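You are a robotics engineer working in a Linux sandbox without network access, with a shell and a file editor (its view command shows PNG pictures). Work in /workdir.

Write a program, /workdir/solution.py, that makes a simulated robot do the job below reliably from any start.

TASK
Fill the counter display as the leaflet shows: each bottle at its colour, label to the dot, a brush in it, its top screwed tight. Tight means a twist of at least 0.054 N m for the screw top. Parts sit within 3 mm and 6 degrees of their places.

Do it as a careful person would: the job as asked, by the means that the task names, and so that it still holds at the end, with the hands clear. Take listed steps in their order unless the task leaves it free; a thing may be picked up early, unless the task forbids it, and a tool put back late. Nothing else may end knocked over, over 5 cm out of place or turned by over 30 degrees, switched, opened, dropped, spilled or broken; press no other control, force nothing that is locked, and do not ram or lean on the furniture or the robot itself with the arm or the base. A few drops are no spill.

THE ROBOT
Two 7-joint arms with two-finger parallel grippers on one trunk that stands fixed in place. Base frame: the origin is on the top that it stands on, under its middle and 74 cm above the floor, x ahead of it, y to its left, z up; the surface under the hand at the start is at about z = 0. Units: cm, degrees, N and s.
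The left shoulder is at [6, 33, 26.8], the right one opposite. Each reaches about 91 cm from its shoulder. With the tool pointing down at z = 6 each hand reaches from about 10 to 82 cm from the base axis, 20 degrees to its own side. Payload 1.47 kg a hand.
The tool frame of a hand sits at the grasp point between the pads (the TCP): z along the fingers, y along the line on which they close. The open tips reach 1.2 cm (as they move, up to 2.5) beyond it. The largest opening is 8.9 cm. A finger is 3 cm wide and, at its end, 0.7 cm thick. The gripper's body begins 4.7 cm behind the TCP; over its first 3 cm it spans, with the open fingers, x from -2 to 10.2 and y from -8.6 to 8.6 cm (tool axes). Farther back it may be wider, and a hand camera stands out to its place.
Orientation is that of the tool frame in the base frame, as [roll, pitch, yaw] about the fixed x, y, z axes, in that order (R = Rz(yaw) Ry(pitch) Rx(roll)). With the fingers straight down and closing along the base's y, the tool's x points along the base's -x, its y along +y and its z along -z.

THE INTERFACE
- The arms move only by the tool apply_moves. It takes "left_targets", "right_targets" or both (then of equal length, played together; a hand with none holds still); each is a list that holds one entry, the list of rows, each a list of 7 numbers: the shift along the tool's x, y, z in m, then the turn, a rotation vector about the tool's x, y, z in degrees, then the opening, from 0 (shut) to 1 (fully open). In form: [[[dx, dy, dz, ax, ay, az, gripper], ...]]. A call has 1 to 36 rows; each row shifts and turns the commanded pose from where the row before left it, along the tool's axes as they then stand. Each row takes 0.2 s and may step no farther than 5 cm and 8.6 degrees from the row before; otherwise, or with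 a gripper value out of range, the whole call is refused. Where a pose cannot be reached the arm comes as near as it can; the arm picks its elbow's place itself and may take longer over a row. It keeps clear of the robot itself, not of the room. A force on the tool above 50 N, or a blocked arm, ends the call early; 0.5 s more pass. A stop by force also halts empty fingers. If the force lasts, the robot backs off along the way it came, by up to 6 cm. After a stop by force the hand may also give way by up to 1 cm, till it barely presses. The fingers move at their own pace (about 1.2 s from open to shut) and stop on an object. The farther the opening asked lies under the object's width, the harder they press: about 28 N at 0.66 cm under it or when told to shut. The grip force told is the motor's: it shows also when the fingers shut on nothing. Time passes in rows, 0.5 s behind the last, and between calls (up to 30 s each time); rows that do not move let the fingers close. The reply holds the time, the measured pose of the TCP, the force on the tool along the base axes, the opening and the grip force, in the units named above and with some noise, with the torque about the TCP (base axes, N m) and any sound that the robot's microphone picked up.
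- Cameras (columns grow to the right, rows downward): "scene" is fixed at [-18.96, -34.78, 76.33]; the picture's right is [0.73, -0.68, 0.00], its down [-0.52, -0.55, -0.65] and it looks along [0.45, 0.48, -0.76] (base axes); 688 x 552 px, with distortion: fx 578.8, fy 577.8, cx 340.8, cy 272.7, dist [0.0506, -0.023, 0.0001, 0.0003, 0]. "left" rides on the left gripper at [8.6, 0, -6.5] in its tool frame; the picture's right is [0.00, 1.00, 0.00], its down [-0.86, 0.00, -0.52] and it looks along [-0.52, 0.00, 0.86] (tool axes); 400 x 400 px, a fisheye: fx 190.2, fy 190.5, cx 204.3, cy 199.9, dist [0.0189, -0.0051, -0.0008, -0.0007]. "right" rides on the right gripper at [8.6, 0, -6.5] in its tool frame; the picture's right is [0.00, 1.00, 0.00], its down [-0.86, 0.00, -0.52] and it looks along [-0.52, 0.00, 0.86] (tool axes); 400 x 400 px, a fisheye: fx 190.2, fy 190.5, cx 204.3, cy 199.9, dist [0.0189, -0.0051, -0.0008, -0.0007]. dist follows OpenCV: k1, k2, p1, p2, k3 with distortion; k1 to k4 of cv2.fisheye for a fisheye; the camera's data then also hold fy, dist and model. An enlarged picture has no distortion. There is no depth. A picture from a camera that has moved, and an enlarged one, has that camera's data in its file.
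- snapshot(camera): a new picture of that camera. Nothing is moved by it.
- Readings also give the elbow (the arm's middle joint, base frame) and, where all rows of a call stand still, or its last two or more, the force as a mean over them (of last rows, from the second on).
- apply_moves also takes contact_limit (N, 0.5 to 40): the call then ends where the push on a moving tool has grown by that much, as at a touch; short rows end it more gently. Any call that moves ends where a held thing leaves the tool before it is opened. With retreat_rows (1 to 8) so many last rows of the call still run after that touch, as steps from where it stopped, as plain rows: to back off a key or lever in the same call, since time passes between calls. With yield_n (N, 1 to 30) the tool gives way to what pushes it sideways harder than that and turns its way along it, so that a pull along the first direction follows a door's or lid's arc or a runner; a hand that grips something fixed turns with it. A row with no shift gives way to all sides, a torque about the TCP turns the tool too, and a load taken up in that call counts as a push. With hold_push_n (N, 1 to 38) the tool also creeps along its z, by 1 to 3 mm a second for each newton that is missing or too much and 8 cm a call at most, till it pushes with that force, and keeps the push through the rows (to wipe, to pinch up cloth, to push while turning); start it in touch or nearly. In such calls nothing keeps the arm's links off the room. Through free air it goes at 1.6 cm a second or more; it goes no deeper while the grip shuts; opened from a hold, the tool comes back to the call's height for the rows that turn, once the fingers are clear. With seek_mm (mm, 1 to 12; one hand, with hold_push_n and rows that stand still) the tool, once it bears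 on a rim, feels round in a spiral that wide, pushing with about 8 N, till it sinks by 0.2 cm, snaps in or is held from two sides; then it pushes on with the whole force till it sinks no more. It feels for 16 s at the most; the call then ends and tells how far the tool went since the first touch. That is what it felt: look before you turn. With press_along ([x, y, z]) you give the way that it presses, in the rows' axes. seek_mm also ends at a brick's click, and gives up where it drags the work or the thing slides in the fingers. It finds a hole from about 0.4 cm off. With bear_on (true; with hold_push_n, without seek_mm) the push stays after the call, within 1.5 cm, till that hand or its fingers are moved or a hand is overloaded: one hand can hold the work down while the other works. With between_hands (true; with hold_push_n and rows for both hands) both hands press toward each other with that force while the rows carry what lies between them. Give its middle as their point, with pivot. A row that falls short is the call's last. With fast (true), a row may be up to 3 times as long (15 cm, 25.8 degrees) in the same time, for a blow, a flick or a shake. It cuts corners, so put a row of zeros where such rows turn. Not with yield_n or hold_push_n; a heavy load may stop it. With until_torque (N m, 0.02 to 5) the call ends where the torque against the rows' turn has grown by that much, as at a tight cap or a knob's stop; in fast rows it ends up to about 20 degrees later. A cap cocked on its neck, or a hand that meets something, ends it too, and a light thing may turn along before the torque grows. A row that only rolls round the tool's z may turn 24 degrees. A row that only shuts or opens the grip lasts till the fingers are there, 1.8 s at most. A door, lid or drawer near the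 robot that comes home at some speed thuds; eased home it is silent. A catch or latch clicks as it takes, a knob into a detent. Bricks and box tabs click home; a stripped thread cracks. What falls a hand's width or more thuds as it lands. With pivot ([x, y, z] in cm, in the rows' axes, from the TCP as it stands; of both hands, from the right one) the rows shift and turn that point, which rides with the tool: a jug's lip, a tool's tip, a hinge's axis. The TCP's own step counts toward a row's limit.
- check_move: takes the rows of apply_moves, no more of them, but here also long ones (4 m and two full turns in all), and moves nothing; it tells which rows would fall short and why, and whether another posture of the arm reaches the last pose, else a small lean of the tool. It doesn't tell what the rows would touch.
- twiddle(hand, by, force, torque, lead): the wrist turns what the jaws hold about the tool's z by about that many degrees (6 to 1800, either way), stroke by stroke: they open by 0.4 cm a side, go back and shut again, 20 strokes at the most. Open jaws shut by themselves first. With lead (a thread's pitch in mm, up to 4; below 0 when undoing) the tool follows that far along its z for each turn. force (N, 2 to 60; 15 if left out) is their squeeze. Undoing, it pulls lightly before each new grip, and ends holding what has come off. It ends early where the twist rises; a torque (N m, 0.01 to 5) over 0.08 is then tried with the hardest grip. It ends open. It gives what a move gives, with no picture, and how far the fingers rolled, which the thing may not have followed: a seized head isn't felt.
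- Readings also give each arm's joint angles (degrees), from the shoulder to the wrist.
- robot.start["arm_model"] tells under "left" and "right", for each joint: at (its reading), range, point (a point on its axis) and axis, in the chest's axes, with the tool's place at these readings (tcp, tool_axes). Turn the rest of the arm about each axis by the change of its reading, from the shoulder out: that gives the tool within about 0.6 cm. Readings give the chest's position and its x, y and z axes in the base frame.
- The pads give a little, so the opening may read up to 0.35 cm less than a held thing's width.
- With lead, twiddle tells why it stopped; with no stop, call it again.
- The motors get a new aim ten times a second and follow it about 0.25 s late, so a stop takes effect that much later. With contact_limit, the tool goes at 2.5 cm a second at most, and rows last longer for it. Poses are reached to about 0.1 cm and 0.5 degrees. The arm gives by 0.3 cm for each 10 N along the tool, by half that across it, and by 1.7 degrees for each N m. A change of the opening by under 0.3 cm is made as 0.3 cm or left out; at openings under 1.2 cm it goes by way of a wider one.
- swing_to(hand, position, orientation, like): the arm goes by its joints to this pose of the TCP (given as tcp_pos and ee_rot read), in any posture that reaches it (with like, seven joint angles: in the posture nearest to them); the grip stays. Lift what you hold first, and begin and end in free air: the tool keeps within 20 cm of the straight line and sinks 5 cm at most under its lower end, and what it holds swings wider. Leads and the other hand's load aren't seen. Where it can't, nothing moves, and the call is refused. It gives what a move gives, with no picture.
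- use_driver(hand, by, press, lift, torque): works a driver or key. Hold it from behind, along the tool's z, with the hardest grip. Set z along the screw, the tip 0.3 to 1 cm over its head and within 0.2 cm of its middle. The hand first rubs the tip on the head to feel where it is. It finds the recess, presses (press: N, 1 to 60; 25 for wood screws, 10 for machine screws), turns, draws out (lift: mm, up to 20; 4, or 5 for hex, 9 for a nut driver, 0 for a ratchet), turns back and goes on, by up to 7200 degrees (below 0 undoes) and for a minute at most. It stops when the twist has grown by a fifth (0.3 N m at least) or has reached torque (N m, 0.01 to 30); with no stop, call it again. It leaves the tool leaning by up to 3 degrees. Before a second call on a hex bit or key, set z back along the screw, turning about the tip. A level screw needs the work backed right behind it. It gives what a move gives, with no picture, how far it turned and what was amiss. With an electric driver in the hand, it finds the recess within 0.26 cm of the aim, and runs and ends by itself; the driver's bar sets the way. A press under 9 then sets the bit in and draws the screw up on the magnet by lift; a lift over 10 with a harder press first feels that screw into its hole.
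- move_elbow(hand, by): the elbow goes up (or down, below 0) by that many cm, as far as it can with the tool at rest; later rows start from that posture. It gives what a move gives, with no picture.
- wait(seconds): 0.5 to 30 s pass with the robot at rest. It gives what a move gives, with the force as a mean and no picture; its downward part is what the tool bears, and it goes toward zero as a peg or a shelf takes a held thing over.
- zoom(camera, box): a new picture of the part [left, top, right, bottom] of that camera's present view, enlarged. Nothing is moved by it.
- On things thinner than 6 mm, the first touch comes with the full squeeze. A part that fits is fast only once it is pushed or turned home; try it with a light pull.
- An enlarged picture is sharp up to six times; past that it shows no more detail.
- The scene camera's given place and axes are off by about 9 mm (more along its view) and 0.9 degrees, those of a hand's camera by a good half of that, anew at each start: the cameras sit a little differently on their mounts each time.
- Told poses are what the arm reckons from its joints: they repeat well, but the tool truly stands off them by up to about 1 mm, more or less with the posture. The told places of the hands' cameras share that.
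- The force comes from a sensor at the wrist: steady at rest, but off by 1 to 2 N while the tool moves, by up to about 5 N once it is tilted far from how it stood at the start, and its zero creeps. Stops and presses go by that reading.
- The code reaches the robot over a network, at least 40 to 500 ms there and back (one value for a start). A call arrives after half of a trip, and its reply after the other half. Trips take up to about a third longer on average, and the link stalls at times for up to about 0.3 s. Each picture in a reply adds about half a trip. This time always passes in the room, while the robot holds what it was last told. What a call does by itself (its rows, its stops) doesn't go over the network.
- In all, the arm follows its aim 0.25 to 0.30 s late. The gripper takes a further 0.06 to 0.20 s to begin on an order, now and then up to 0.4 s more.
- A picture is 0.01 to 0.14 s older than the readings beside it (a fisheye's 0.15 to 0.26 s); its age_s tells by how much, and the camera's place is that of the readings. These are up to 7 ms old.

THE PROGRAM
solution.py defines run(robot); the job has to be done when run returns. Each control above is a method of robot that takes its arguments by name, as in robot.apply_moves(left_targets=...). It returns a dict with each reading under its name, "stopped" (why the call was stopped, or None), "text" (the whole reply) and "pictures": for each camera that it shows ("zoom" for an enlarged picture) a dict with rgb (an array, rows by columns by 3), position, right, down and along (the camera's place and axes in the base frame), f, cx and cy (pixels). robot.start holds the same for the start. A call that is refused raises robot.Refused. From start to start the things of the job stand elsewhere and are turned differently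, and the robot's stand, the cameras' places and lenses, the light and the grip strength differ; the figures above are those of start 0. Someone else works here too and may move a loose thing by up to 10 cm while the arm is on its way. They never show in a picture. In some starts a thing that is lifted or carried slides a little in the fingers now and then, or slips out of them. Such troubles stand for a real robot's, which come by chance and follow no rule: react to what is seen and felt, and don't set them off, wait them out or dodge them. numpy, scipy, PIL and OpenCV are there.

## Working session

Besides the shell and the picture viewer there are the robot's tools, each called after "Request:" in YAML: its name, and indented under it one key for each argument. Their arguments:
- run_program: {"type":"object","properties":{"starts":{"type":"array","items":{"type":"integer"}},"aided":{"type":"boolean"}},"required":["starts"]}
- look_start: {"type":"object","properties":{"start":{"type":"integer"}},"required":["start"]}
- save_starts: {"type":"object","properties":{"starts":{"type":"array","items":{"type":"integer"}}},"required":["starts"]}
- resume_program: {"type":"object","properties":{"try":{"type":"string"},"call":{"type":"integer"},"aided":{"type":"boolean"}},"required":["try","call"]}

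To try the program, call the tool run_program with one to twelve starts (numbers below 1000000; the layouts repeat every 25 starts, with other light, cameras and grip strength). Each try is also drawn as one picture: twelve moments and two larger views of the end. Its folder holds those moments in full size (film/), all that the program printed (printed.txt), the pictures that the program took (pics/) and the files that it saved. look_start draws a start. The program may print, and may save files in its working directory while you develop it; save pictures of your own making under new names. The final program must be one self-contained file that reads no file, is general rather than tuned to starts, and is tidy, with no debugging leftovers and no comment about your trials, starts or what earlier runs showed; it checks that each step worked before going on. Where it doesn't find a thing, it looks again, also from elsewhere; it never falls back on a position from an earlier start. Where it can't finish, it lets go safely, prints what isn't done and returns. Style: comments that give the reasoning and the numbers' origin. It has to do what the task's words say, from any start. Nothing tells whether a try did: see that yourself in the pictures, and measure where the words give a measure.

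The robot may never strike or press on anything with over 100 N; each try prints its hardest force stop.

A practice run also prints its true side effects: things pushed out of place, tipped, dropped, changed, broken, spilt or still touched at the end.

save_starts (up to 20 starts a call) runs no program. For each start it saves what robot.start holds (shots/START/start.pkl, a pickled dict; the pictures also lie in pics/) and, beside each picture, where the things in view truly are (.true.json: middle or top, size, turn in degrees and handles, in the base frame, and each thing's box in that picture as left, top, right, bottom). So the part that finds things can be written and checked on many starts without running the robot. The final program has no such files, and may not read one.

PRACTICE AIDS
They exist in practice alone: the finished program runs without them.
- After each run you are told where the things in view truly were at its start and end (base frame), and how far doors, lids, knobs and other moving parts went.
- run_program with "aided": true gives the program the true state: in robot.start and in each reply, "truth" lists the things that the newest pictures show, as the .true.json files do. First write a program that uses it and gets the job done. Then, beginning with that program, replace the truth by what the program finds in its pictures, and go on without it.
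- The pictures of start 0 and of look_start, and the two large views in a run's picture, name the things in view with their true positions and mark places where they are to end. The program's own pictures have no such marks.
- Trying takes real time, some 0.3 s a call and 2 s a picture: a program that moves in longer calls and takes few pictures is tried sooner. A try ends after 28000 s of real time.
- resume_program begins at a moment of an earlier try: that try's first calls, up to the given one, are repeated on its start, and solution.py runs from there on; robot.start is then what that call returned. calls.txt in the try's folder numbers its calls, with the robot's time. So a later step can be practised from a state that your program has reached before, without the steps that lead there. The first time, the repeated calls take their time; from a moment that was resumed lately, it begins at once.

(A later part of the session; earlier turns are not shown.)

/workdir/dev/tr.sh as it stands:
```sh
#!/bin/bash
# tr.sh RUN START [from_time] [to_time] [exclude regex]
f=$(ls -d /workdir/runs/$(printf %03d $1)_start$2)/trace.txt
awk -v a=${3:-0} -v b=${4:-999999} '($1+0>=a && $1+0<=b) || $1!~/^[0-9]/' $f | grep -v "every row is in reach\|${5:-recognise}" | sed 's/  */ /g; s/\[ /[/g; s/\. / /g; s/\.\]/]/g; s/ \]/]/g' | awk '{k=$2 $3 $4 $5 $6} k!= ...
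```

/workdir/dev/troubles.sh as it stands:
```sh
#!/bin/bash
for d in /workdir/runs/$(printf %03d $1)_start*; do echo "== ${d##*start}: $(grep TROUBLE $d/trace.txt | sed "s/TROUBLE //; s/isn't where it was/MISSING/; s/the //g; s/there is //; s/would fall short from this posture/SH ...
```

Request:
run_program:
  starts: [337,338,339,340,341,342,343,344,345,346,347,348]
  aided: true

```text
start 337: the program ran to its end; ended at 1605 s after 994 calls; force stops 0; side effects: none; picture: runs/057_start337/film.png
truly, at the start (base frame, cm): counter display middle [23.5, -20.0, 1.1], turned -90.0 degrees; square bottle middle [7.1, 17.1, 2.5], turned -156.0 degrees; bottle brush insert middle [21.2, -41.9, 3.4], turned -97.0 degrees; square bottle middle [24.9, -59.2, 2.5], turned 70.0 degrees; bottle brush insert middle [20.7, -45.4, 3.4], turned -97.0 degrees; square bottle middle [26.8, 12.1, 2.5], turned 7.0 degrees; bottle brush insert middle [20.3, -48.9, 3.4], turned -97.0 degrees; bottle brush insert middle [25.1, -42.4, 3.4], turned -97.0 degrees; square bottle middle [28.6, 19.6, 2.5], turned 153.0 degrees; bottle brush insert middle [24.7, -45.9, 3.4], turned -97.0 degrees; square bottle middle [17.2, -57.9, 2.5], turned -37.0 degrees; bottle brush insert middle [24.3, -49.3, 3.4], turned -97.0 degrees; header card middle [31.9, -47.7, 6.1], turned -91.0 degrees; screw top middle [18.1, 0.5, 1.0], turned 141.0 degrees; screw top middle [27.5, 4.3, 1.7], turned -102.0 degrees; screw top middle [15.9, 8.0, 1.0], turned 150.0 degrees
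truly, at the end (base frame, cm): counter display middle [23.5, -20.0, 1.1], turned -90.0 degrees; square bottle middle [23.5, -7.5, 3.7], turned -89.0 degrees; bottle brush insert middle [23.5, -7.5, 4.5], turned 2.0 degrees; square bottle middle [23.5, -12.5, 3.7], turned -89.0 degrees; bottle brush insert middle [23.5, -17.5, 4.5], turned -32.0 degrees; square bottle middle [23.5, -17.5, 3.7], turned -89.0 degrees; bottle brush insert middle [23.6, -27.5, 4.5], turned -32.0 degrees; square bottle middle [23.5, -22.5, 3.7], turned -89.0 degrees; bottle brush insert middle [23.6, -12.5, 4.5], turned -106.0 degrees; square bottle middle [23.5, -27.5, 3.7], turned -89.0 degrees; bottle brush insert middle [23.5, -22.5, 4.5], turned -27.0 degrees; square bottle middle [23.5, -32.5, 3.7], turned -89.0 degrees; bottle brush insert middle [23.6, -32.5, 4.5], turned -57.0 degrees; header card middle [27.7, -20.0, 6.3], turned -90.0 degrees; screw top middle [23.5, -17.5, 6.7], turned -40.0 degrees; screw top middle [23.5, -12.5, 6.7], turned -163.0 degrees
The display is filled.

start 338: the program ran to its end; ended at 2117 s after 1196 calls; force stops 0; side effects: none; picture: runs/057_start338/film.png
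truly, at the start (base frame, cm): counter display middle [23.2, -0.6, 1.1], turned -85.0 degrees; bottle brush insert middle [22.5, -21.0, 3.4], turned -99.0 degrees; square bottle middle [9.7, -12.7, 2.5], turned 169.0 degrees; bottle brush insert middle [22.0, -24.5, 3.4], turned -99.0 degrees; square bottle middle [14.5, 27.6, 2.5], turned -159.0 degrees; bottle brush insert middle [21.4, -27.9, 3.4], turned -99.0 degrees; square bottle middle [21.1, 33.4, 2.5], turned -99.0 degrees; bottle brush insert middle [26.5, -21.6, 3.4], turned -99.0 degrees; square bottle middle [15.7, 34.8, 2.5], turned 4.0 degrees; bottle brush insert middle [25.9, -25.1, 3.4], turned -99.0 degrees; square bottle middle [25.1, -36.4, 2.5], turned -23.0 degrees; bottle brush insert middle [25.4, -28.6, 3.4], turned -99.0 degrees; header card middle [35.6, -29.7, 6.1], turned -88.0 degrees; screw top middle [12.5, 10.0, 1.0], turned 140.0 degrees; screw top middle [12.5, 21.7, 1.7], turned -62.0 degrees; screw top middle [19.3, 21.4, 1.7], turned -123.0 degrees
truly, at the end (base frame, cm): counter display middle [23.2, -0.6, 1.1], turned -85.0 degrees; square bottle middle [22.1, 11.8, 3.7], turned -84.0 degrees; bottle brush insert middle [22.1, 11.8, 4.5], turned -114.0 degrees; square bottle middle [22.6, 6.8, 3.7], turned -84.0 degrees; bottle brush insert middle [23.0, 1.9, 4.5], turned -143.0 degrees; square bottle middle [23.0, 1.9, 3.7], turned -84.0 degrees; bottle brush insert middle [23.9, -8.1, 4.5], turned -114.0 degrees; square bottle middle [23.4, -3.1, 3.7], turned -84.0 degrees; bottle brush insert middle [22.6, 6.8, 4.5], turned -143.0 degrees; square bottle middle [23.9, -8.1, 3.7], turned -84.0 degrees; bottle brush insert middle [23.4, -3.1, 4.5], turned -142.0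 degrees; square bottle middle [24.4, -13.1, 3.7], turned -84.0 degrees; bottle brush insert middle [24.3, -13.1, 4.5], turned -145.0 degrees; header card middle [27.4, -0.2, 6.3], turned -85.0 degrees; screw top middle [23.0, 1.9, 6.7], turned 146.0 degrees; screw top middle [23.9, -8.1, 6.7], turned -144.0 degrees
The display is filled.

start 339: the program ran to its end; ended at 1843 s after 1076 calls; force stops 0; side effects: none; picture: runs/057_start339/film.png
truly, at the start (base frame, cm): counter display middle [22.1, 13.4, 1.1], turned 9.0 degrees; square bottle middle [5.6, 62.4, 2.5], turned 84.0 degrees; bottle brush insert middle [22.6, 1.3, 3.4], turned -98.0 degrees; square bottle middle [12.3, -8.2, 2.5], turned -147.0 degrees; bottle brush insert middle [22.1, -2.1, 3.4], turned -98.0 degrees; square bottle middle [25.3, 55.0, 2.5], turned -147.0 degrees; bottle brush insert middle [21.6, -5.6, 3.4], turned -98.0 degrees; square bottle middle [9.4, 50.6, 2.5], turned 23.0 degrees; bottle brush insert middle [26.5, 0.8, 3.4], turned -98.0 degrees; square bottle middle [33.6, 60.5, 2.5], turned 178.0 degrees; bottle brush insert middle [26.0, -2.7, 3.4], turned -98.0 degrees; square bottle middle [25.1, -15.5, 2.5], turned -5.0 degrees; bottle brush insert middle [25.5, -6.2, 3.4], turned -98.0 degrees; header card middle [34.9, -9.4, 6.1], turned -104.0 degrees; screw top middle [31.9, 28.6, 1.0], turned 99.0 degrees; screw top middle [21.3, 41.3, 1.0], turned 96.0 degrees
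truly, at the end (base frame, cm): counter display middle [22.1, 13.4, 1.1], turned 9.0 degrees; square bottle middle [9.7, 11.4, 3.7], turned 10.0 degrees; square bottle middle [14.7, 12.2, 3.7], turned 10.0 degrees; square bottle middle [19.6, 13.0, 3.7], turned 10.0 degrees; square bottle middle [24.6, 13.8, 3.7], turned 10.0 degrees; square bottle middle [29.5, 14.6, 3.7], turned 10.0 degrees; square bottle middle [34.4, 15.4, 3.7], turned 10.0 degrees; header card middle [21.4, 17.5, 6.3], turned 9.0 degrees; screw top middle [9.7, 11.4, 6.7], turned -172.0 degrees; screw top middle [19.6, 13.0, 6.7], turned -90.0 degrees; screw top middle [14.7, 12.2, 6.7], turned -66.0 degrees; screw top middle [29.5, 14.6, 6.7], turned -81.0 degrees; screw top middle [24.6, 13.8, 6.7], turned 90.0 degrees; screw top middle [34.4, 15.4, 6.7], turned 121.0 degrees
The display is filled.

start 340: the program ran to its end; ended at 1852 s after 1083 calls; force stops 0; side effects: none; picture: runs/057_start340/film.png
truly, at the start (base frame, cm): counter display middle [21.5, -21.1, 1.1], turned -90.0 degrees; square bottle middle [9.4, 18.5, 2.5], turned -177.0 degrees; square bottle middle [15.8, -48.8, 2.5], turned 5.0 degrees; square bottle middle [45.3, 8.0, 2.5], turned -140.0 degrees; square bottle middle [21.7, 16.8, 2.5], turned -85.0 degrees; bottle brush insert middle [26.7, -43.4, 3.4], turned -84.0 degrees; square bottle middle [36.1, 11.0, 2.5], turned -144.0 degrees; square bottle middle [20.6, -57.5, 2.5], turned -69.0 degrees; header card middle [36.1, -46.4, 6.1], turned -84.0 degrees; screw top middle [6.5, -6.1, 1.0], turned 16.0 degrees; screw top middle [17.3, 0.0, 1.7], turned -120.0 degrees; screw top middle [24.1, 3.3, 1.7], turned -88.0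 degrees; screw top middle [15.3, 5.3, 1.0], turned -140.0 degrees; screw top middle [37.4, -14.0, 1.0], turned -50.0 degrees; screw top middle [32.4, 5.9, 1.0], turned -16.0 degrees; bottling leaflet middle [52.6, -23.6, 13.3], turned -95.0 degrees
truly, at the end (base frame, cm): counter display middle [21.6, -21.1, 1.1], turned -90.0 degrees; square bottle middle [21.6, -8.6, 3.7], turned -89.0 degrees; bottle brush insert middle [21.6, -8.6, 4.5], turned -179.0 degrees; square bottle middle [21.6, -13.6, 3.7], turned -89.0 degrees; bottle brush insert middle [21.6, -18.5, 4.5], turned 62.0 degrees; square bottle middle [21.6, -18.6, 3.7], turned -89.0 degrees; bottle brush insert middle [21.6, -33.6, 4.5], turned -62.0 degrees; square bottle middle [21.5, -23.6, 3.7], turned -89.0 degrees; bottle brush insert middle [21.6, -13.6, 4.5], turned 60.0 degrees; square bottle middle [21.6, -28.6, 3.7], turned -89.0 degrees; bottle brush insert middle [21.5, -23.6, 4.5], turned -34.0 degrees; square bottle middle [21.6, -33.6, 3.7], turned -89.0 degrees; bottle brush insert middle [21.6, -28.6, 4.5], turned -29.0 degrees; header card middle [25.7, -21.1, 6.3], turned -90.0 degrees; screw top middle [21.5, -23.6, 6.7], turned -43.0 degrees; screw top middle [21.6, -13.6, 6.7], turned -142.0 degrees
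The display is filled.

start 341: the program ran to its end; ended at 2302 s after 1282 calls; force stops 0; side effects: none; picture: runs/057_start341/film.png
truly, at the start (base frame, cm): counter display middle [17.3, -18.7, 1.1], turned 7.0 degrees; square bottle middle [17.1, 29.4, 2.5], turned 2.0 degrees; bottle brush insert middle [20.4, -37.6, 3.4], turned -78.0 degrees; square bottle middle [26.9, -55.0, 2.5], turned -89.0 degrees; bottle brush insert middle [21.2, -41.0, 3.4], turned -78.0 degrees; square bottle middle [30.9, 11.2, 2.5], turned 35.0 degrees; bottle brush insert middle [21.9, -44.4, 3.4], turned -78.0 degrees; square bottle middle [17.8, 17.8, 2.5], turned 104.0 degrees; bottle brush insert middle [24.4, -36.7, 3.4], turned -78.0 degrees; square bottle middle [28.8, 26.0, 2.5], turned -124.0 degrees; bottle brush insert middle [25.1, -40.2, 3.4], turned -78.0 degrees; square bottle middle [20.1, -58.2, 2.5], turned -123.0 degrees; bottle brush insert middle [25.8, -43.6, 3.4], turned -78.0 degrees; header card middle [36.5, -38.5, 6.1], turned -58.0 degrees; screw top middle [17.0, -0.8, 1.0], turned 16.0 degrees; screw top middle [9.1, 1.5, 1.0], turned -179.0 degrees
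truly, at the end (base frame, cm): counter display middle [17.3, -18.9, 1.1], turned 7.0 degrees; square bottle middle [4.9, -20.4, 3.7], turned 7.0 degrees; bottle brush insert middle [4.9, -20.4, 4.5], turned 41.0 degrees; square bottle middle [9.8, -19.8, 3.7], turned 7.0 degrees; bottle brush insert middle [14.8, -19.2, 4.5], turned 26.0 degrees; square bottle middle [14.8, -19.2, 3.7], turned 8.0 degrees; bottle brush insert middle [29.6, -17.4, 4.5], turned -17.0 degrees; square bottle middle [19.7, -18.6, 3.7], turned 8.0 degrees; bottle brush insert middle [9.8, -19.8, 4.5], turned -16.0 degrees; square bottle middle [24.7, -18.0, 3.7], turned 7.0 degrees; bottle brush insert middle [19.7, -18.6, 4.5], turned -17.0 degrees; square bottle middle [29.7, -17.4, 3.7], turned 8.0 degrees; bottle brush insert middle [24.7, -18.0, 4.5], turned 43.0 degrees; header card middle [16.8, -14.7, 6.3], turned 7.0 degrees; screw top middle [14.8, -19.2, 6.7], turned -31.0 degrees; screw top middle [19.7, -18.6, 6.7], turned -18.0 degrees
The display is filled.

start 342: the program ran to its end; ended at 2077 s after 1073 calls; force stops 0; side effects: none; picture: runs/057_start342/film.png
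truly, at the start (base frame, cm): counter display middle [25.8, 10.9, 1.1], turned -1.0 degrees; square bottle middle [25.1, 42.1, 2.5], turned 56.0 degrees; bottle brush insert middle [16.3, -15.1, 3.4], turned -70.0 degrees; square bottle middle [4.7, -18.5, 2.5], turned -2.0 degrees; bottle brush insert middle [17.5, -18.4, 3.4], turned -70.0 degrees; square bottle middle [31.3, 28.0, 2.5], turned -105.0 degrees; bottle brush insert middle [18.7, -21.6, 3.4], turned -70.0 degrees; square bottle middle [18.6, 36.1, 2.5], turned -21.0 degrees; bottle brush insert middle [20.0, -13.7, 3.4], turned -70.0 degrees; square bottle middle [45.4, 37.9, 2.5], turned 16.0 degrees; bottle brush insert middle [21.2, -17.0, 3.4], turned -70.0 degrees; square bottle middle [42.3, -26.9, 2.5], turned 19.0 degrees; bottle brush insert middle [22.4, -20.3, 3.4], turned -70.0 degrees; header card middle [37.5, -11.1, 6.1], turned -101.0 degrees; screw top middle [4.9, 21.5, 1.0], turned 95.0 degrees; screw top middle [15.7, 20.5, 1.0], turned 77.0 degrees
truly, at the end (base frame, cm): counter display middle [25.8, 10.9, 1.1], turned -1.0 degrees; square bottle middle [13.3, 11.0, 3.7], turned 0.0 degrees; square bottle middle [18.3, 11.0, 3.7], turned 0.0 degrees; square bottle middle [23.3, 10.9, 3.7], turned 0.0 degrees; square bottle middle [28.3, 10.8, 3.7], turned 0.0 degrees; square bottle middle [33.4, 10.8, 3.7], turned 0.0 degrees; square bottle middle [38.3, 10.7, 3.7], turned 0.0 degrees; header card middle [25.9, 15.0, 6.3], turned -1.0 degrees; screw top middle [38.3, 10.7, 6.7], turned 109.0 degrees; screw top middle [18.3, 11.0, 6.7], turned -41.0 degrees; screw top middle [23.3, 10.9, 6.7], turned -71.0 degrees; screw top middle [33.4, 10.8, 6.7], turned 175.0 degrees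; screw top middle [28.3, 10.8, 6.7], turned -96.0 degrees; screw top middle [13.3, 11.0, 6.7], turned -166.0 degrees
The display is filled.

start 343: the program ran to its end; ended at 1680 s after 1081 calls; force stops 0; side effects: none; picture: runs/057_start343/film.png
truly, at the start (base frame, cm): counter display middle [21.3, -1.6, 1.1], turned -89.0 degrees; square bottle middle [9.4, 23.9, 2.5], turned -108.0 degrees; bottle brush insert middle [16.0, -25.7, 3.4], turned -74.0 degrees; square bottle middle [22.2, -41.2, 2.5], turned 70.0 degrees; bottle brush insert middle [17.0, -29.1, 3.4], turned -74.0 degrees; square bottle middle [27.3, 35.4, 2.5], turned 111.0 degrees; bottle brush insert middle [17.9, -32.4, 3.4], turned -74.0 degrees; square bottle middle [6.1, 16.9, 2.5], turned 146.0 degrees; bottle brush insert middle [19.9, -24.6, 3.4], turned -74.0 degrees; square bottle middle [40.8, 21.3, 2.5], turned -41.0 degrees; bottle brush insert middle [20.8, -28.0, 3.4], turned -74.0 degrees; square bottle middle [42.2, -31.8, 2.5], turned -167.0 degrees; bottle brush insert middle [21.8, -31.4, 3.4], turned -74.0 degrees; header card middle [33.2, -25.2, 6.1], turned -95.0 degrees; screw top middle [5.1, 10.7, 1.0], turned -173.0 degrees; screw top middle [29.5, 18.3, 1.0], turned -71.0 degrees
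truly, at the end (base frame, cm): counter display middle [21.3, -1.6, 1.1], turned -89.0 degrees; square bottle middle [21.0, 10.9, 3.7], turned -88.0 degrees; bottle brush insert middle [21.1, 5.9, 4.5], turned -23.0 degrees; square bottle middle [21.1, 5.9, 3.7], turned -88.0 degrees; bottle brush insert middle [21.3, -4.1, 4.5], turned 35.0 degrees; square bottle middle [21.2, 0.9, 3.7], turned -88.0 degrees; bottle brush insert middle [21.5, -14.1, 4.5], turned 35.0 degrees; square bottle middle [21.3, -4.1, 3.7], turned -88.0 degrees; bottle brush insert middle [20.9, 10.9, 4.5], turned 3.0 degrees; square bottle middle [21.4, -9.1, 3.7], turned -88.0 degrees; bottle brush insert middle [21.2, 1.0, 4.5], turned 36.0 degrees; square bottle middle [21.5, -14.1, 3.7], turned -88.0 degrees; bottle brush insert middle [21.4, -9.1, 4.5], turned 8.0 degrees; header card middle [25.4, -1.4, 6.3], turned -89.0 degrees; screw top middle [21.3, -4.1, 6.7], turned -47.0 degrees; screw top middle [21.4, -9.1, 6.7], turned 160.0 degrees
The display is filled.

start 344: the program ran to its end; ended at 1700 s after 1054 calls; force stops 0; side effects: none; picture: runs/057_start344/film.png
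truly, at the start (base frame, cm): counter display middle [26.3, 4.5, 1.1], turned 34.0 degrees; square bottle middle [27.6, 39.0, 2.5], turned -103.0 degrees; bottle brush insert middle [13.7, -15.3, 3.4], turned -66.0 degrees; square bottle middle [2.3, -23.8, 2.5], turned 177.0 degrees; bottle brush insert middle [15.1, -18.5, 3.4], turned -66.0 degrees; square bottle middle [42.3, 29.4, 2.5], turned 46.0 degrees; bottle brush insert middle [16.6, -21.7, 3.4], turned -66.0 degrees; square bottle middle [20.8, 31.0, 2.5], turned 128.0 degrees; bottle brush insert middle [17.3, -13.7, 3.4], turned -66.0 degrees; square bottle middle [22.2, 48.0, 2.5], turned 167.0 degrees; bottle brush insert middle [18.8, -16.9, 3.4], turned -66.0 degrees; square bottle middle [21.3, -32.1, 2.5], turned 73.0 degrees; bottle brush insert middle [20.2, -20.1, 3.4], turned -66.0 degrees; header card middle [33.4, -21.6, 6.1], turned -63.0 degrees; screw top middle [14.6, 21.3, 1.0], turned 77.0 degrees; screw top middle [3.5, 15.6, 1.0], turned 33.0 degrees
truly, at the end (base frame, cm): counter display middle [26.3, 4.5, 1.1], turned 34.0 degrees; square bottle middle [15.9, -2.6, 3.7], turned 35.0 degrees; bottle brush insert middle [20.1, 0.2, 4.5], turned -51.0 degrees; square bottle middle [20.1, 0.2, 3.7], turned 35.0 degrees; bottle brush insert middle [28.4, 5.9, 4.5], turned -55.0 degrees; square bottle middle [24.2, 3.1, 3.7], turned 35.0 degrees; bottle brush insert middle [36.7, 11.5, 4.5], turned -56.0 degrees; square bottle middle [28.4, 5.9, 3.7], turned 35.0 degrees; bottle brush insert middle [15.9, -2.5, 4.5], turned -22.0 degrees; square bottle middle [32.5, 8.7, 3.7], turned 35.0 degrees; bottle brush insert middle [24.2, 3.1, 4.5], turned -52.0 degrees; square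 bottle middle [36.7, 11.5, 3.7], turned 35.0 degrees; bottle brush insert middle [32.5, 8.7, 4.5], turned 3.0 degrees; header card middle [24.0, 7.9, 6.3], turned 34.0 degrees; screw top middle [28.4, 5.9, 6.7], turned -49.0 degrees; screw top middle [20.1, 0.2, 6.7], turned 131.0 degrees
The display is filled.

start 345: the program ran to its end; ended at 2233 s after 1299 calls; force stops 0; side effects: none; picture: runs/057_start345/film.png
truly, at the start (base frame, cm): counter display middle [26.4, 4.0, 1.1], turned -179.0 degrees; square bottle middle [12.7, 49.6, 2.5], turned -68.0 degrees; bottle brush insert middle [18.9, -6.0, 3.4], turned -85.0 degrees; bottle brush insert middle [19.2, -9.5, 3.4], turned -85.0 degrees; square bottle middle [16.9, 32.3, 2.5], turned -97.0 degrees; bottle brush insert middle [19.5, -13.0, 3.4], turned -85.0 degrees; square bottle middle [12.3, 41.7, 2.5], turned -100.0 degrees; bottle brush insert middle [22.9, -5.7, 3.4], turned -85.0 degrees; square bottle middle [28.2, 49.0, 2.5], turned 95.0 degrees; bottle brush insert middle [23.2, -9.1, 3.4], turned -85.0 degrees; bottle brush insert middle [23.5, -12.6, 3.4], turned -85.0 degrees; header card middle [39.0, -12.2, 6.1], turned -85.0 degrees; screw top middle [8.9, 15.0, 1.0], turned -37.0 degrees; screw top middle [-0.4, 24.6, 1.0], turned 89.0 degrees; screw top middle [19.6, 21.6, 1.0], turned 80.0 degrees; screw top middle [19.2, 39.0, 1.0], turned -114.0 degrees
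truly, at the end (base frame, cm): counter display middle [26.4, 4.0, 1.1], turned -179.0 degrees; square bottle middle [38.9, 4.2, 3.7], turned -178.0 degrees; bottle brush insert middle [38.9, 4.3, 4.5], turned 8.0 degrees; square bottle middle [33.9, 4.1, 3.7], turned -178.0 degrees; bottle brush insert middle [23.9, 3.9, 4.5], turned -54.0 degrees; square bottle middle [28.9, 4.0, 3.7], turned -178.0 degrees; bottle brush insert middle [13.9, 3.7, 4.5], turned -30.0 degrees; square bottle middle [23.9, 3.9, 3.7], turned -178.0 degrees; bottle brush insert middle [34.0, 4.1, 4.5], turned -118.0 degrees; square bottle middle [18.9, 3.8, 3.7], turned -178.0 degrees; bottle brush insert middle [28.9, 4.1, 4.5], turned -55.0 degrees; square bottle middle [13.9, 3.7, 3.7], turned -178.0 degrees; bottle brush insert middle [18.9, 3.8, 4.5], turned -26.0 degrees; header card middle [26.5, -0.2, 6.3], turned -179.0 degrees; screw top middle [38.9, 4.2, 6.7], turned 137.0 degrees; screw top middle [23.9, 3.9, 6.7], turned -72.0 degrees
The display is filled.

start 346: the program ran to its end; ended at 1945 s after 1138 calls; force stops 0; side effects: none; picture: runs/057_start346/film.png
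truly, at the start (base frame, cm): counter display middle [23.5, 20.0, 1.1], turned -90.0 degrees; square bottle middle [13.8, 57.0, 2.5], turned -101.0 degrees; bottle brush insert middle [10.0, 0.8, 3.4], turned -99.0 degrees; square bottle middle [17.5, -16.8, 2.5], turned -148.0 degrees; bottle brush insert middle [9.4, -2.7, 3.4], turned -99.0 degrees; square bottle middle [19.2, 56.3, 2.5], turned -82.0 degrees; bottle brush insert middle [8.9, -6.2, 3.4], turned -99.0 degrees; square bottle middle [18.0, 50.1, 2.5], turned 24.0 degrees; bottle brush insert middle [13.9, 0.2, 3.4], turned -99.0 degrees; square bottle middle [34.0, 61.6, 2.5], turned -10.0 degrees; bottle brush insert middle [13.4, -3.3, 3.4], turned -99.0 degrees; square bottle middle [32.1, -13.1, 2.5], turned -68.0 degrees; bottle brush insert middle [12.9, -6.8, 3.4], turned -99.0 degrees; header card middle [41.4, 4.6, 6.1], turned -105.0 degrees; screw top middle [8.0, 23.3, 1.0], turned -79.0 degrees; screw top middle [3.3, 41.2, 1.0], turned -87.0 degrees
truly, at the end (base frame, cm): counter display middle [23.5, 20.0, 1.1], turned -90.0 degrees; square bottle middle [23.5, 32.5, 3.7], turned -89.0 degrees; bottle brush insert middle [23.5, 27.5, 4.5], turned 2.0 degrees; square bottle middle [23.5, 27.5, 3.7], turned -89.0 degrees; bottle brush insert middle [23.5, 17.6, 4.5], turned 8.0 degrees; square bottle middle [23.5, 22.5, 3.7], turned -89.0 degrees; bottle brush insert middle [23.6, 7.5, 4.5], turned -57.0 degrees; square bottle middle [23.6, 17.5, 3.7], turned -89.0 degrees; bottle brush insert middle [23.5, 32.5, 4.5], turned 91.0 degrees; square bottle middle [23.5, 12.5, 3.7], turned -89.0 degrees; bottle brush insert middle [23.6, 22.5, 4.5], turned -55.0 degrees; square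 bottle middle [23.5, 7.5, 3.7], turned -89.0 degrees; bottle brush insert middle [23.6, 12.5, 4.5], turned -57.0 degrees; header card middle [27.7, 20.0, 6.3], turned -90.0 degrees; screw top middle [23.5, 32.5, 6.7], turned 82.0 degrees; screw top middle [23.5, 12.5, 6.7], turned -86.0 degrees
The display is filled.

start 347: the program ran to its end; ended at 2134 s after 1180 calls; force stops 0; side effects: none; picture: runs/057_start347/film.png
truly, at the start (base frame, cm): counter display middle [20.7, 15.8, 1.1], turned 167.0 degrees; square bottle middle [7.7, 61.3, 2.5], turned 8.0 degrees; bottle brush insert middle [20.6, 2.7, 3.4], turned -104.0 degrees; square bottle middle [13.2, -14.6, 2.5], turned -100.0 degrees; bottle brush insert middle [19.8, -0.7, 3.4], turned -104.0 degrees; square bottle middle [35.9, 49.5, 2.5], turned -141.0 degrees; bottle brush insert middle [18.9, -4.1, 3.4], turned -104.0 degrees; square bottle middle [21.3, 57.8, 2.5], turned -115.0 degrees; bottle brush insert middle [24.5, 1.7, 3.4], turned -104.0 degrees; square bottle middle [46.5, 54.8, 2.5], turned 102.0 degrees; bottle brush insert middle [23.7, -1.7, 3.4], turned -104.0 degrees; square bottle middle [20.7, -23.7, 2.5], turned 171.0 degrees; bottle brush insert middle [22.8, -5.1, 3.4], turned -104.0 degrees; header card middle [37.2, -5.0, 6.1], turned -100.0 degrees; screw top middle [16.9, 40.4, 1.0], turned 99.0 degrees; screw top middle [7.8, 46.7, 1.0], turned -52.0 degrees
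truly, at the end (base frame, cm): counter display middle [20.7, 15.8, 1.1], turned 167.0 degrees; square bottle middle [32.9, 13.0, 3.7], turned 168.0 degrees; square bottle middle [28.0, 14.1, 3.7], turned 168.0 degrees; square bottle middle [23.1, 15.3, 3.7], turned 168.0 degrees; square bottle middle [18.3, 16.4, 3.7], turned 168.0 degrees; square bottle middle [13.4, 17.5, 3.7], turned 168.0 degrees; square bottle middle [8.5, 18.6, 3.7], turned 168.0 degrees; header card middle [19.8, 11.7, 6.3], turned 167.0 degrees; screw top middle [18.3, 16.4, 6.7], turned -63.0 degrees; screw top middle [8.5, 18.6, 6.7], turned -162.0 degrees; screw top middle [32.9, 13.0, 6.7], turned -96.0 degrees; screw top middle [28.0, 14.1, 6.7], turned -102.0 degrees; screw top middle [13.4, 17.5, 6.7], turned -157.0 degrees; screw top middle [23.1, 15.3, 6.7], turned -108.0 degrees
The display is filled.

start 348: the program ran to its end; ended at 1609 s after 1007 calls; force stops 0; side effects: none; picture: runs/057_start348/film.png
truly, at the start (base frame, cm): counter display middle [23.1, -0.6, 1.1], turned 172.0 degrees; square bottle middle [18.4, 38.7, 2.5], turned 152.0 degrees; bottle brush insert middle [20.0, -19.2, 3.4], turned -119.0 degrees; square bottle middle [30.1, -37.7, 2.5], turned -170.0 degrees; bottle brush insert middle [18.2, -22.2, 3.4], turned -119.0 degrees; square bottle middle [33.8, 20.5, 2.5], turned -21.0 degrees; bottle brush insert middle [16.5, -25.3, 3.4], turned -119.0 degrees; square bottle middle [9.1, 19.9, 2.5], turned -71.0 degrees; bottle brush insert middle [23.4, -21.1, 3.4], turned -119.0 degrees; square bottle middle [35.1, 36.0, 2.5], turned -84.0 degrees; bottle brush insert middle [21.7, -24.2, 3.4], turned -119.0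 degrees; square bottle middle [42.0, -37.8, 2.5], turned 132.0 degrees; bottle brush insert middle [20.0, -27.2, 3.4], turned -119.0 degrees; header card middle [37.7, -19.0, 6.1], turned -68.0 degrees; screw top middle [16.5, 11.7, 1.0], turned -175.0 degrees; screw top middle [25.0, 30.4, 1.7], turned -86.0 degrees
truly, at the end (base frame, cm): counter display middle [23.1, -0.5, 1.1], turned 172.0 degrees; square bottle middle [35.4, -2.3, 3.7], turned 173.0 degrees; square bottle middle [30.5, -1.6, 3.7], turned 173.0 degrees; bottle brush insert middle [25.6, -0.9, 4.5], turned -39.0 degrees; square bottle middle [25.6, -0.9, 3.7], turned 173.0 degrees; bottle brush insert middle [15.7, 0.5, 4.5], turned -56.0 degrees; square bottle middle [20.6, -0.2, 3.7], turned 173.0 degrees; square bottle middle [15.7, 0.5, 3.7], turned 173.0 degrees; square bottle middle [10.7, 1.2, 3.7], turned 173.0 degrees; header card middle [22.5, -4.7, 6.3], turned 172.0 degrees; screw top middle [35.4, -2.3, 6.7], turned 114.0 degrees; screw top middle [10.7, 1.2, 6.7], turned -147.0 degrees; screw top middle [20.6, -0.2, 6.7], turned 87.0 degrees; screw top middle [15.7, 0.5, 6.7], turned 41.0 degrees; screw top middle [25.6, -0.9, 6.7], turned 88.0 degrees; screw top middle [30.5, -1.6, 6.7], turned -135.0 degrees
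The display is filled.
```

```bash
cd /workdir; rm -rf src_bak11; cp -r src src_bak11; W=300 dev/troubles.sh 57 | head -90
```

```text
== 337: 
== 338: 323 a bottle MISSING;
== 339: 
== 340: 496 a bottle MISSING;
== 341: 449 a bottle MISSING;1261 a top doesn't get tight;
== 342: 526 a bottle MISSING;
== 343: 
== 344: 277 a bottle MISSING;
== 345: 392 a bottle MISSING;603,
== 346: 
== 347: 467 a bottle MISSING;549,
== 348: 
```

View /workdir/runs/057_start341/film.png

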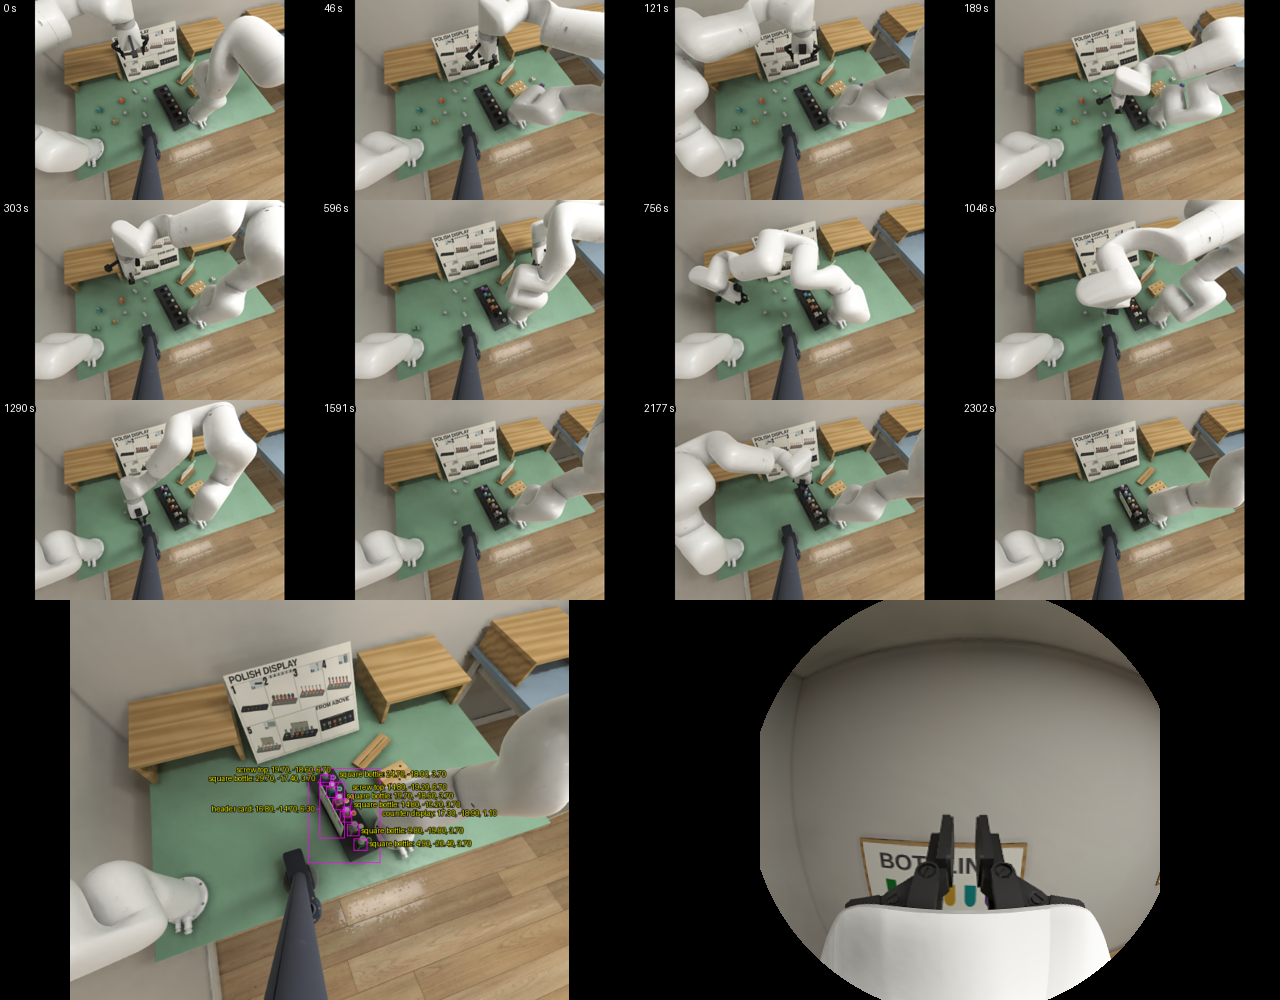

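```bash
cd /workdir; W=170 dev/tr.sh 57 341 1150 1400 | head -60; echo; W=170 dev/tr.sh 57 345 380 680 | head -50; echo;  W=170 dev/tr.sh 57 347 440 620 | head -50
```

```text
1160 back 90.25 -0.03 [0 0.3 0.1] -0.37
1168 TEXT apply_moves ['stopped in row 14 (right hand): the torque grew by the amount asked; the commanded pose is now the measured one']
1180 back 82.03 -0.03 [0.1 0.1 0.5] -0.3
1190 screw false alarm 478.75 [0 0.05 0.04 0.05 0.04 0.01 0.03 0.01 0.01 0.02]
1199 back 82.02 -0.02 [-0.1 0 0.3] -0.41
1204 TEXT apply_moves ['stopped in row 7 (right hand): the torque grew by the amount asked; the commanded pose is now the measured one']
1217 screw false alarm 598.65 [0 0.02 0.02 0.02 0.02 0.03 0.02 0.02 0.02]
1224 back 82.05 -0.02 [0.2 0.1 0.4] -0.51
1248 back 71.8 -0.01 [-0.1 0.1 0.3] -0.51
1254 screw fails 706.53 [0 0.03 0.02 0.03 0.03 0.03 0.04 0.03 0.03 0.01 0.02 0.04]
1261 TROUBLE a top doesn't get tight
1265 marks top [nan 0.05]
1265 plan stand 2.3
1265 TAKE top 1 [9.19 1.55 0.95] right lean 58.0 [29 5 32 139 30 58 40]
1274 confirm top 0.81 [-0.15 -0.09 0] 0.34 0.51
1281 gripped top right 1.87 [-0.03 -0.01 -0.04]
1282 PUT stand 2.3 [13 6 0] [56 50 23 77 0 111 -159]
1305 set down top -0.01 [0.3 0 1.6]
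1309 plan home 2.3
1309 TAKE top 1 [21.34 10.63 1.7] left lean 0.03 [36 -31 22 165 16 45 -76]
1333 confirm top 0.92 [-0.12 0.04 0] 0.0 0.88
1340 gripped top left 1.87 [0.01 0.04 0.03]
1341 PUT home 2.3 [9.79 -19.77 5.5] [86 15 0 109 -0 56 123]
1350 dots [0, 1, 2, 3] [-0.02 -0.02 0] 0.03
1362 feel top -0.01 0.43
1365 pressed -0.89 [1 2.1 6.9]
1371 TIGHTEN left [86 15 -0 109 0 56 123] 0.0
1376 dots [1, 2, 3] [-0.02 -0 0] 0.02
1383 gripped top left 1.87 [0.02 -0.05 -0.03]
1394 back 90.0 0.01 [0.6 0.1 0.3] -0.14

392 confirm bottle 0.28 [0.25 -0.37 0] 4.45 0.44
392 TROUBLE a bottle isn't where it was
399 found bottle [10.58 -24.89 1.85] 1.0 (array([0.02, -0.01, 0.65]), -103.0, 0)
414 marks bottle [nan 0.28 nan nan]
420 marks bottle [nan nan 0.21 0.28]
427 marks bottle [2.2 nan 0.21 0.28]
427 plan stand 2.3
427 TAKE bottle 3 [12.26 41.79 1.85] left lean 38.0 [-71 -14 0 156 6 75 6]
433 confirm bottle 0.52 [-0 -0.33 -0] 0.09 0.41
441 gripped bottle left 2.81 [0.08 0.03 -0.01]
442 PUT stand 2.3 [34 18 0] [5 -33 49 168 -26 31 -77]
457 set down bottle 0.02 [-0.6 0 0.8]
461 plan home 2.3
461 TAKE bottle 3 [34 18 1.85] left lean 0.03 [28 -19 0 157 0 42 -122]
466 confirm bottle 0.76 [-0.08 -0.08 0] 0.06 0.87
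473 gripped bottle left 2.81 [0.02 0.02 -0.06]
474 PUT home 2.3 [23.86 4.02 1.2] [58 -16 -0 152 0 44 59]
482 dots [2, 3] [0.02 -0.15 0] 0.03
491 feel bottle 0.0
495 DONE bottle 3 (array([0.02, 0.04, 0.65]), -179.0, 0)
504 marks bottle [2.32 nan nan nan]
504 plan home 2.3
504 TAKE bottle 4 [28.18 48.97 1.85] left lean 0.03 [-36 -29 0 165 0 44 -121]
511 confirm bottle 0.79 [-0.03 0.04 -0] 0.63 0.87
518 gripped bottle left 2.81 [-0.01 -0.03 -0.03]
519 PUT home 2.3 [18.88 3.78 1.2] [66 -20 0 156 0 44 67]
528 dots [3, 4] [-0 -0.01 0] 0.03
536 feel bottle 0.02
540 DONE bottle 4 (array([0.02, 0.03, 0.65]), -179.0, 0)
545 marks bottle [nan 0.08 nan nan]
549 marks bottle [nan 0.08 0.14 nan]
552 marks bottle [2.55 nan 0.08 0.14]
552 plan stand 2.3
552 TAKE bottle 0 [12.65 49.61 1.85] left lean 15.0 [-57 -36 3 168 -7 61 -29]
558 confirm bottle 0.66 [-0.04 -0.08 0] 0.12 0.7
565 gripped bottle left 2.81 [0.01 0.02 -0.03]
566 PUT stand 2.3 [37 18 0] [17 -17 2 157 24 38 89]
580 set down bottle 0.01 [-0.5 0.2 0.2]
584 plan home 2.3
584 TAKE bottle 0 [37 18 1.85] left lean 0.03 [26 -13 -0 152 -0 41 -64]
594 confirm bottle 0.79 [-0.01 0.01 0] 0.38 0.87
601 gripped bottle left 2.02 [0.03 0.02 -0.06]
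603 TROUBLE a bottle isn't where it was
623 spots [0.74 0.71 0.7 0.67 0.66 0.64 0.59 0.55 0.51 0.5 0.49 0.44 0.44 0.44 0.43 0.43 0.42 0.39]

443 marks bottle [nan nan nan 0.06]
448 marks bottle [nan nan 0.06 0.06]
453 marks bottle [nan 0.06 0.06 0.07]
453 plan home 2.3
453 TAKE bottle 2 [35.87 49.52 1.85] left lean 0.03 [-29 -14 0 153 0 41 9]
459 confirm bottle 0.8 [0.01 -0.07 0] 0.6 0.87
465 gripped bottle left 2.79 [-0.04 -0 -0.03]
467 TEXT apply_moves ['stopped in row 2 (left hand): the held thing left the tool; the commanded pose is now the measured one']
467 TROUBLE a bottle isn't where it was
471 found bottle [37.59 49.51 1.85] 1.0 (array([0.01, 0.09, 0.65]), -144.0, 0)
476 marks bottle [nan nan nan 0.08]
480 marks bottle [nan nan 0.08 0.08]
486 marks bottle [nan 0.08 0.08 0.07]
486 plan home 2.3
486 TAKE bottle 2 [37.59 49.51 1.85] left lean 0.03 [-28 -11 -0 150 -0 41 98]
493 confirm bottle 0.88 [0.07 0.05 -0] 0.25 0.88
500 gripped bottle left 2.79 [0.03 0.05 0.02]
501 PUT home 2.3 [23.16 15.29 1.2] [46 -39 0 169 0 50 123]
507 dots [1, 2, 3, 4] [0 -0.03 0] -0.03
514 feel bottle 0.92
517 pressed -0.4 [-2.8 3.4 9.6]
523 DONE bottle 3 (array([0.05, 0.03, 0.65]), 167.0, 0)
529 marks bottle [2.49 nan nan nan]
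529 plan home 2.3
529 TAKE bottle 5 [20.62 -23.66 1.85] left lean 15.0 [83 47 -8 66 0 81 -22]
540 confirm bottle 0.83 [-0 0.08 -0] 0.52 0.72
546 gripped bottle left 2.0 [-0 0 0.02]
549 TROUBLE a bottle isn't where it was
586 spots [1 1 0.8 0.71 0.7 0.7 0.69 0.54 0.51 0.51 0.46 0.45 0.21 0.2 0.19 0.19 0.19 0.18]
590 found bottle [30.16 -21.74 1.85] 1.0 (array([-0.06, 0.04, 0.65]), 174.0, 0)
595 marks bottle [nan nan nan 0.07]
599 marks bottle [2.09 nan nan 0.07]
599 plan home 2.3
599 TAKE bottle 5 [30.16 -21.74 1.85] right lean 0.03 [15 -31 11 166 8 45 25]
606 confirm bottle 0.75 [0.01 0.02 0] 0.05 0.87
613 gripped bottle right 2.79 [-0.07 0.06 0.01]
614 PUT home 2.3 [8.54 18.67 1.2] [87 16 0 115 -0 49 100]
```

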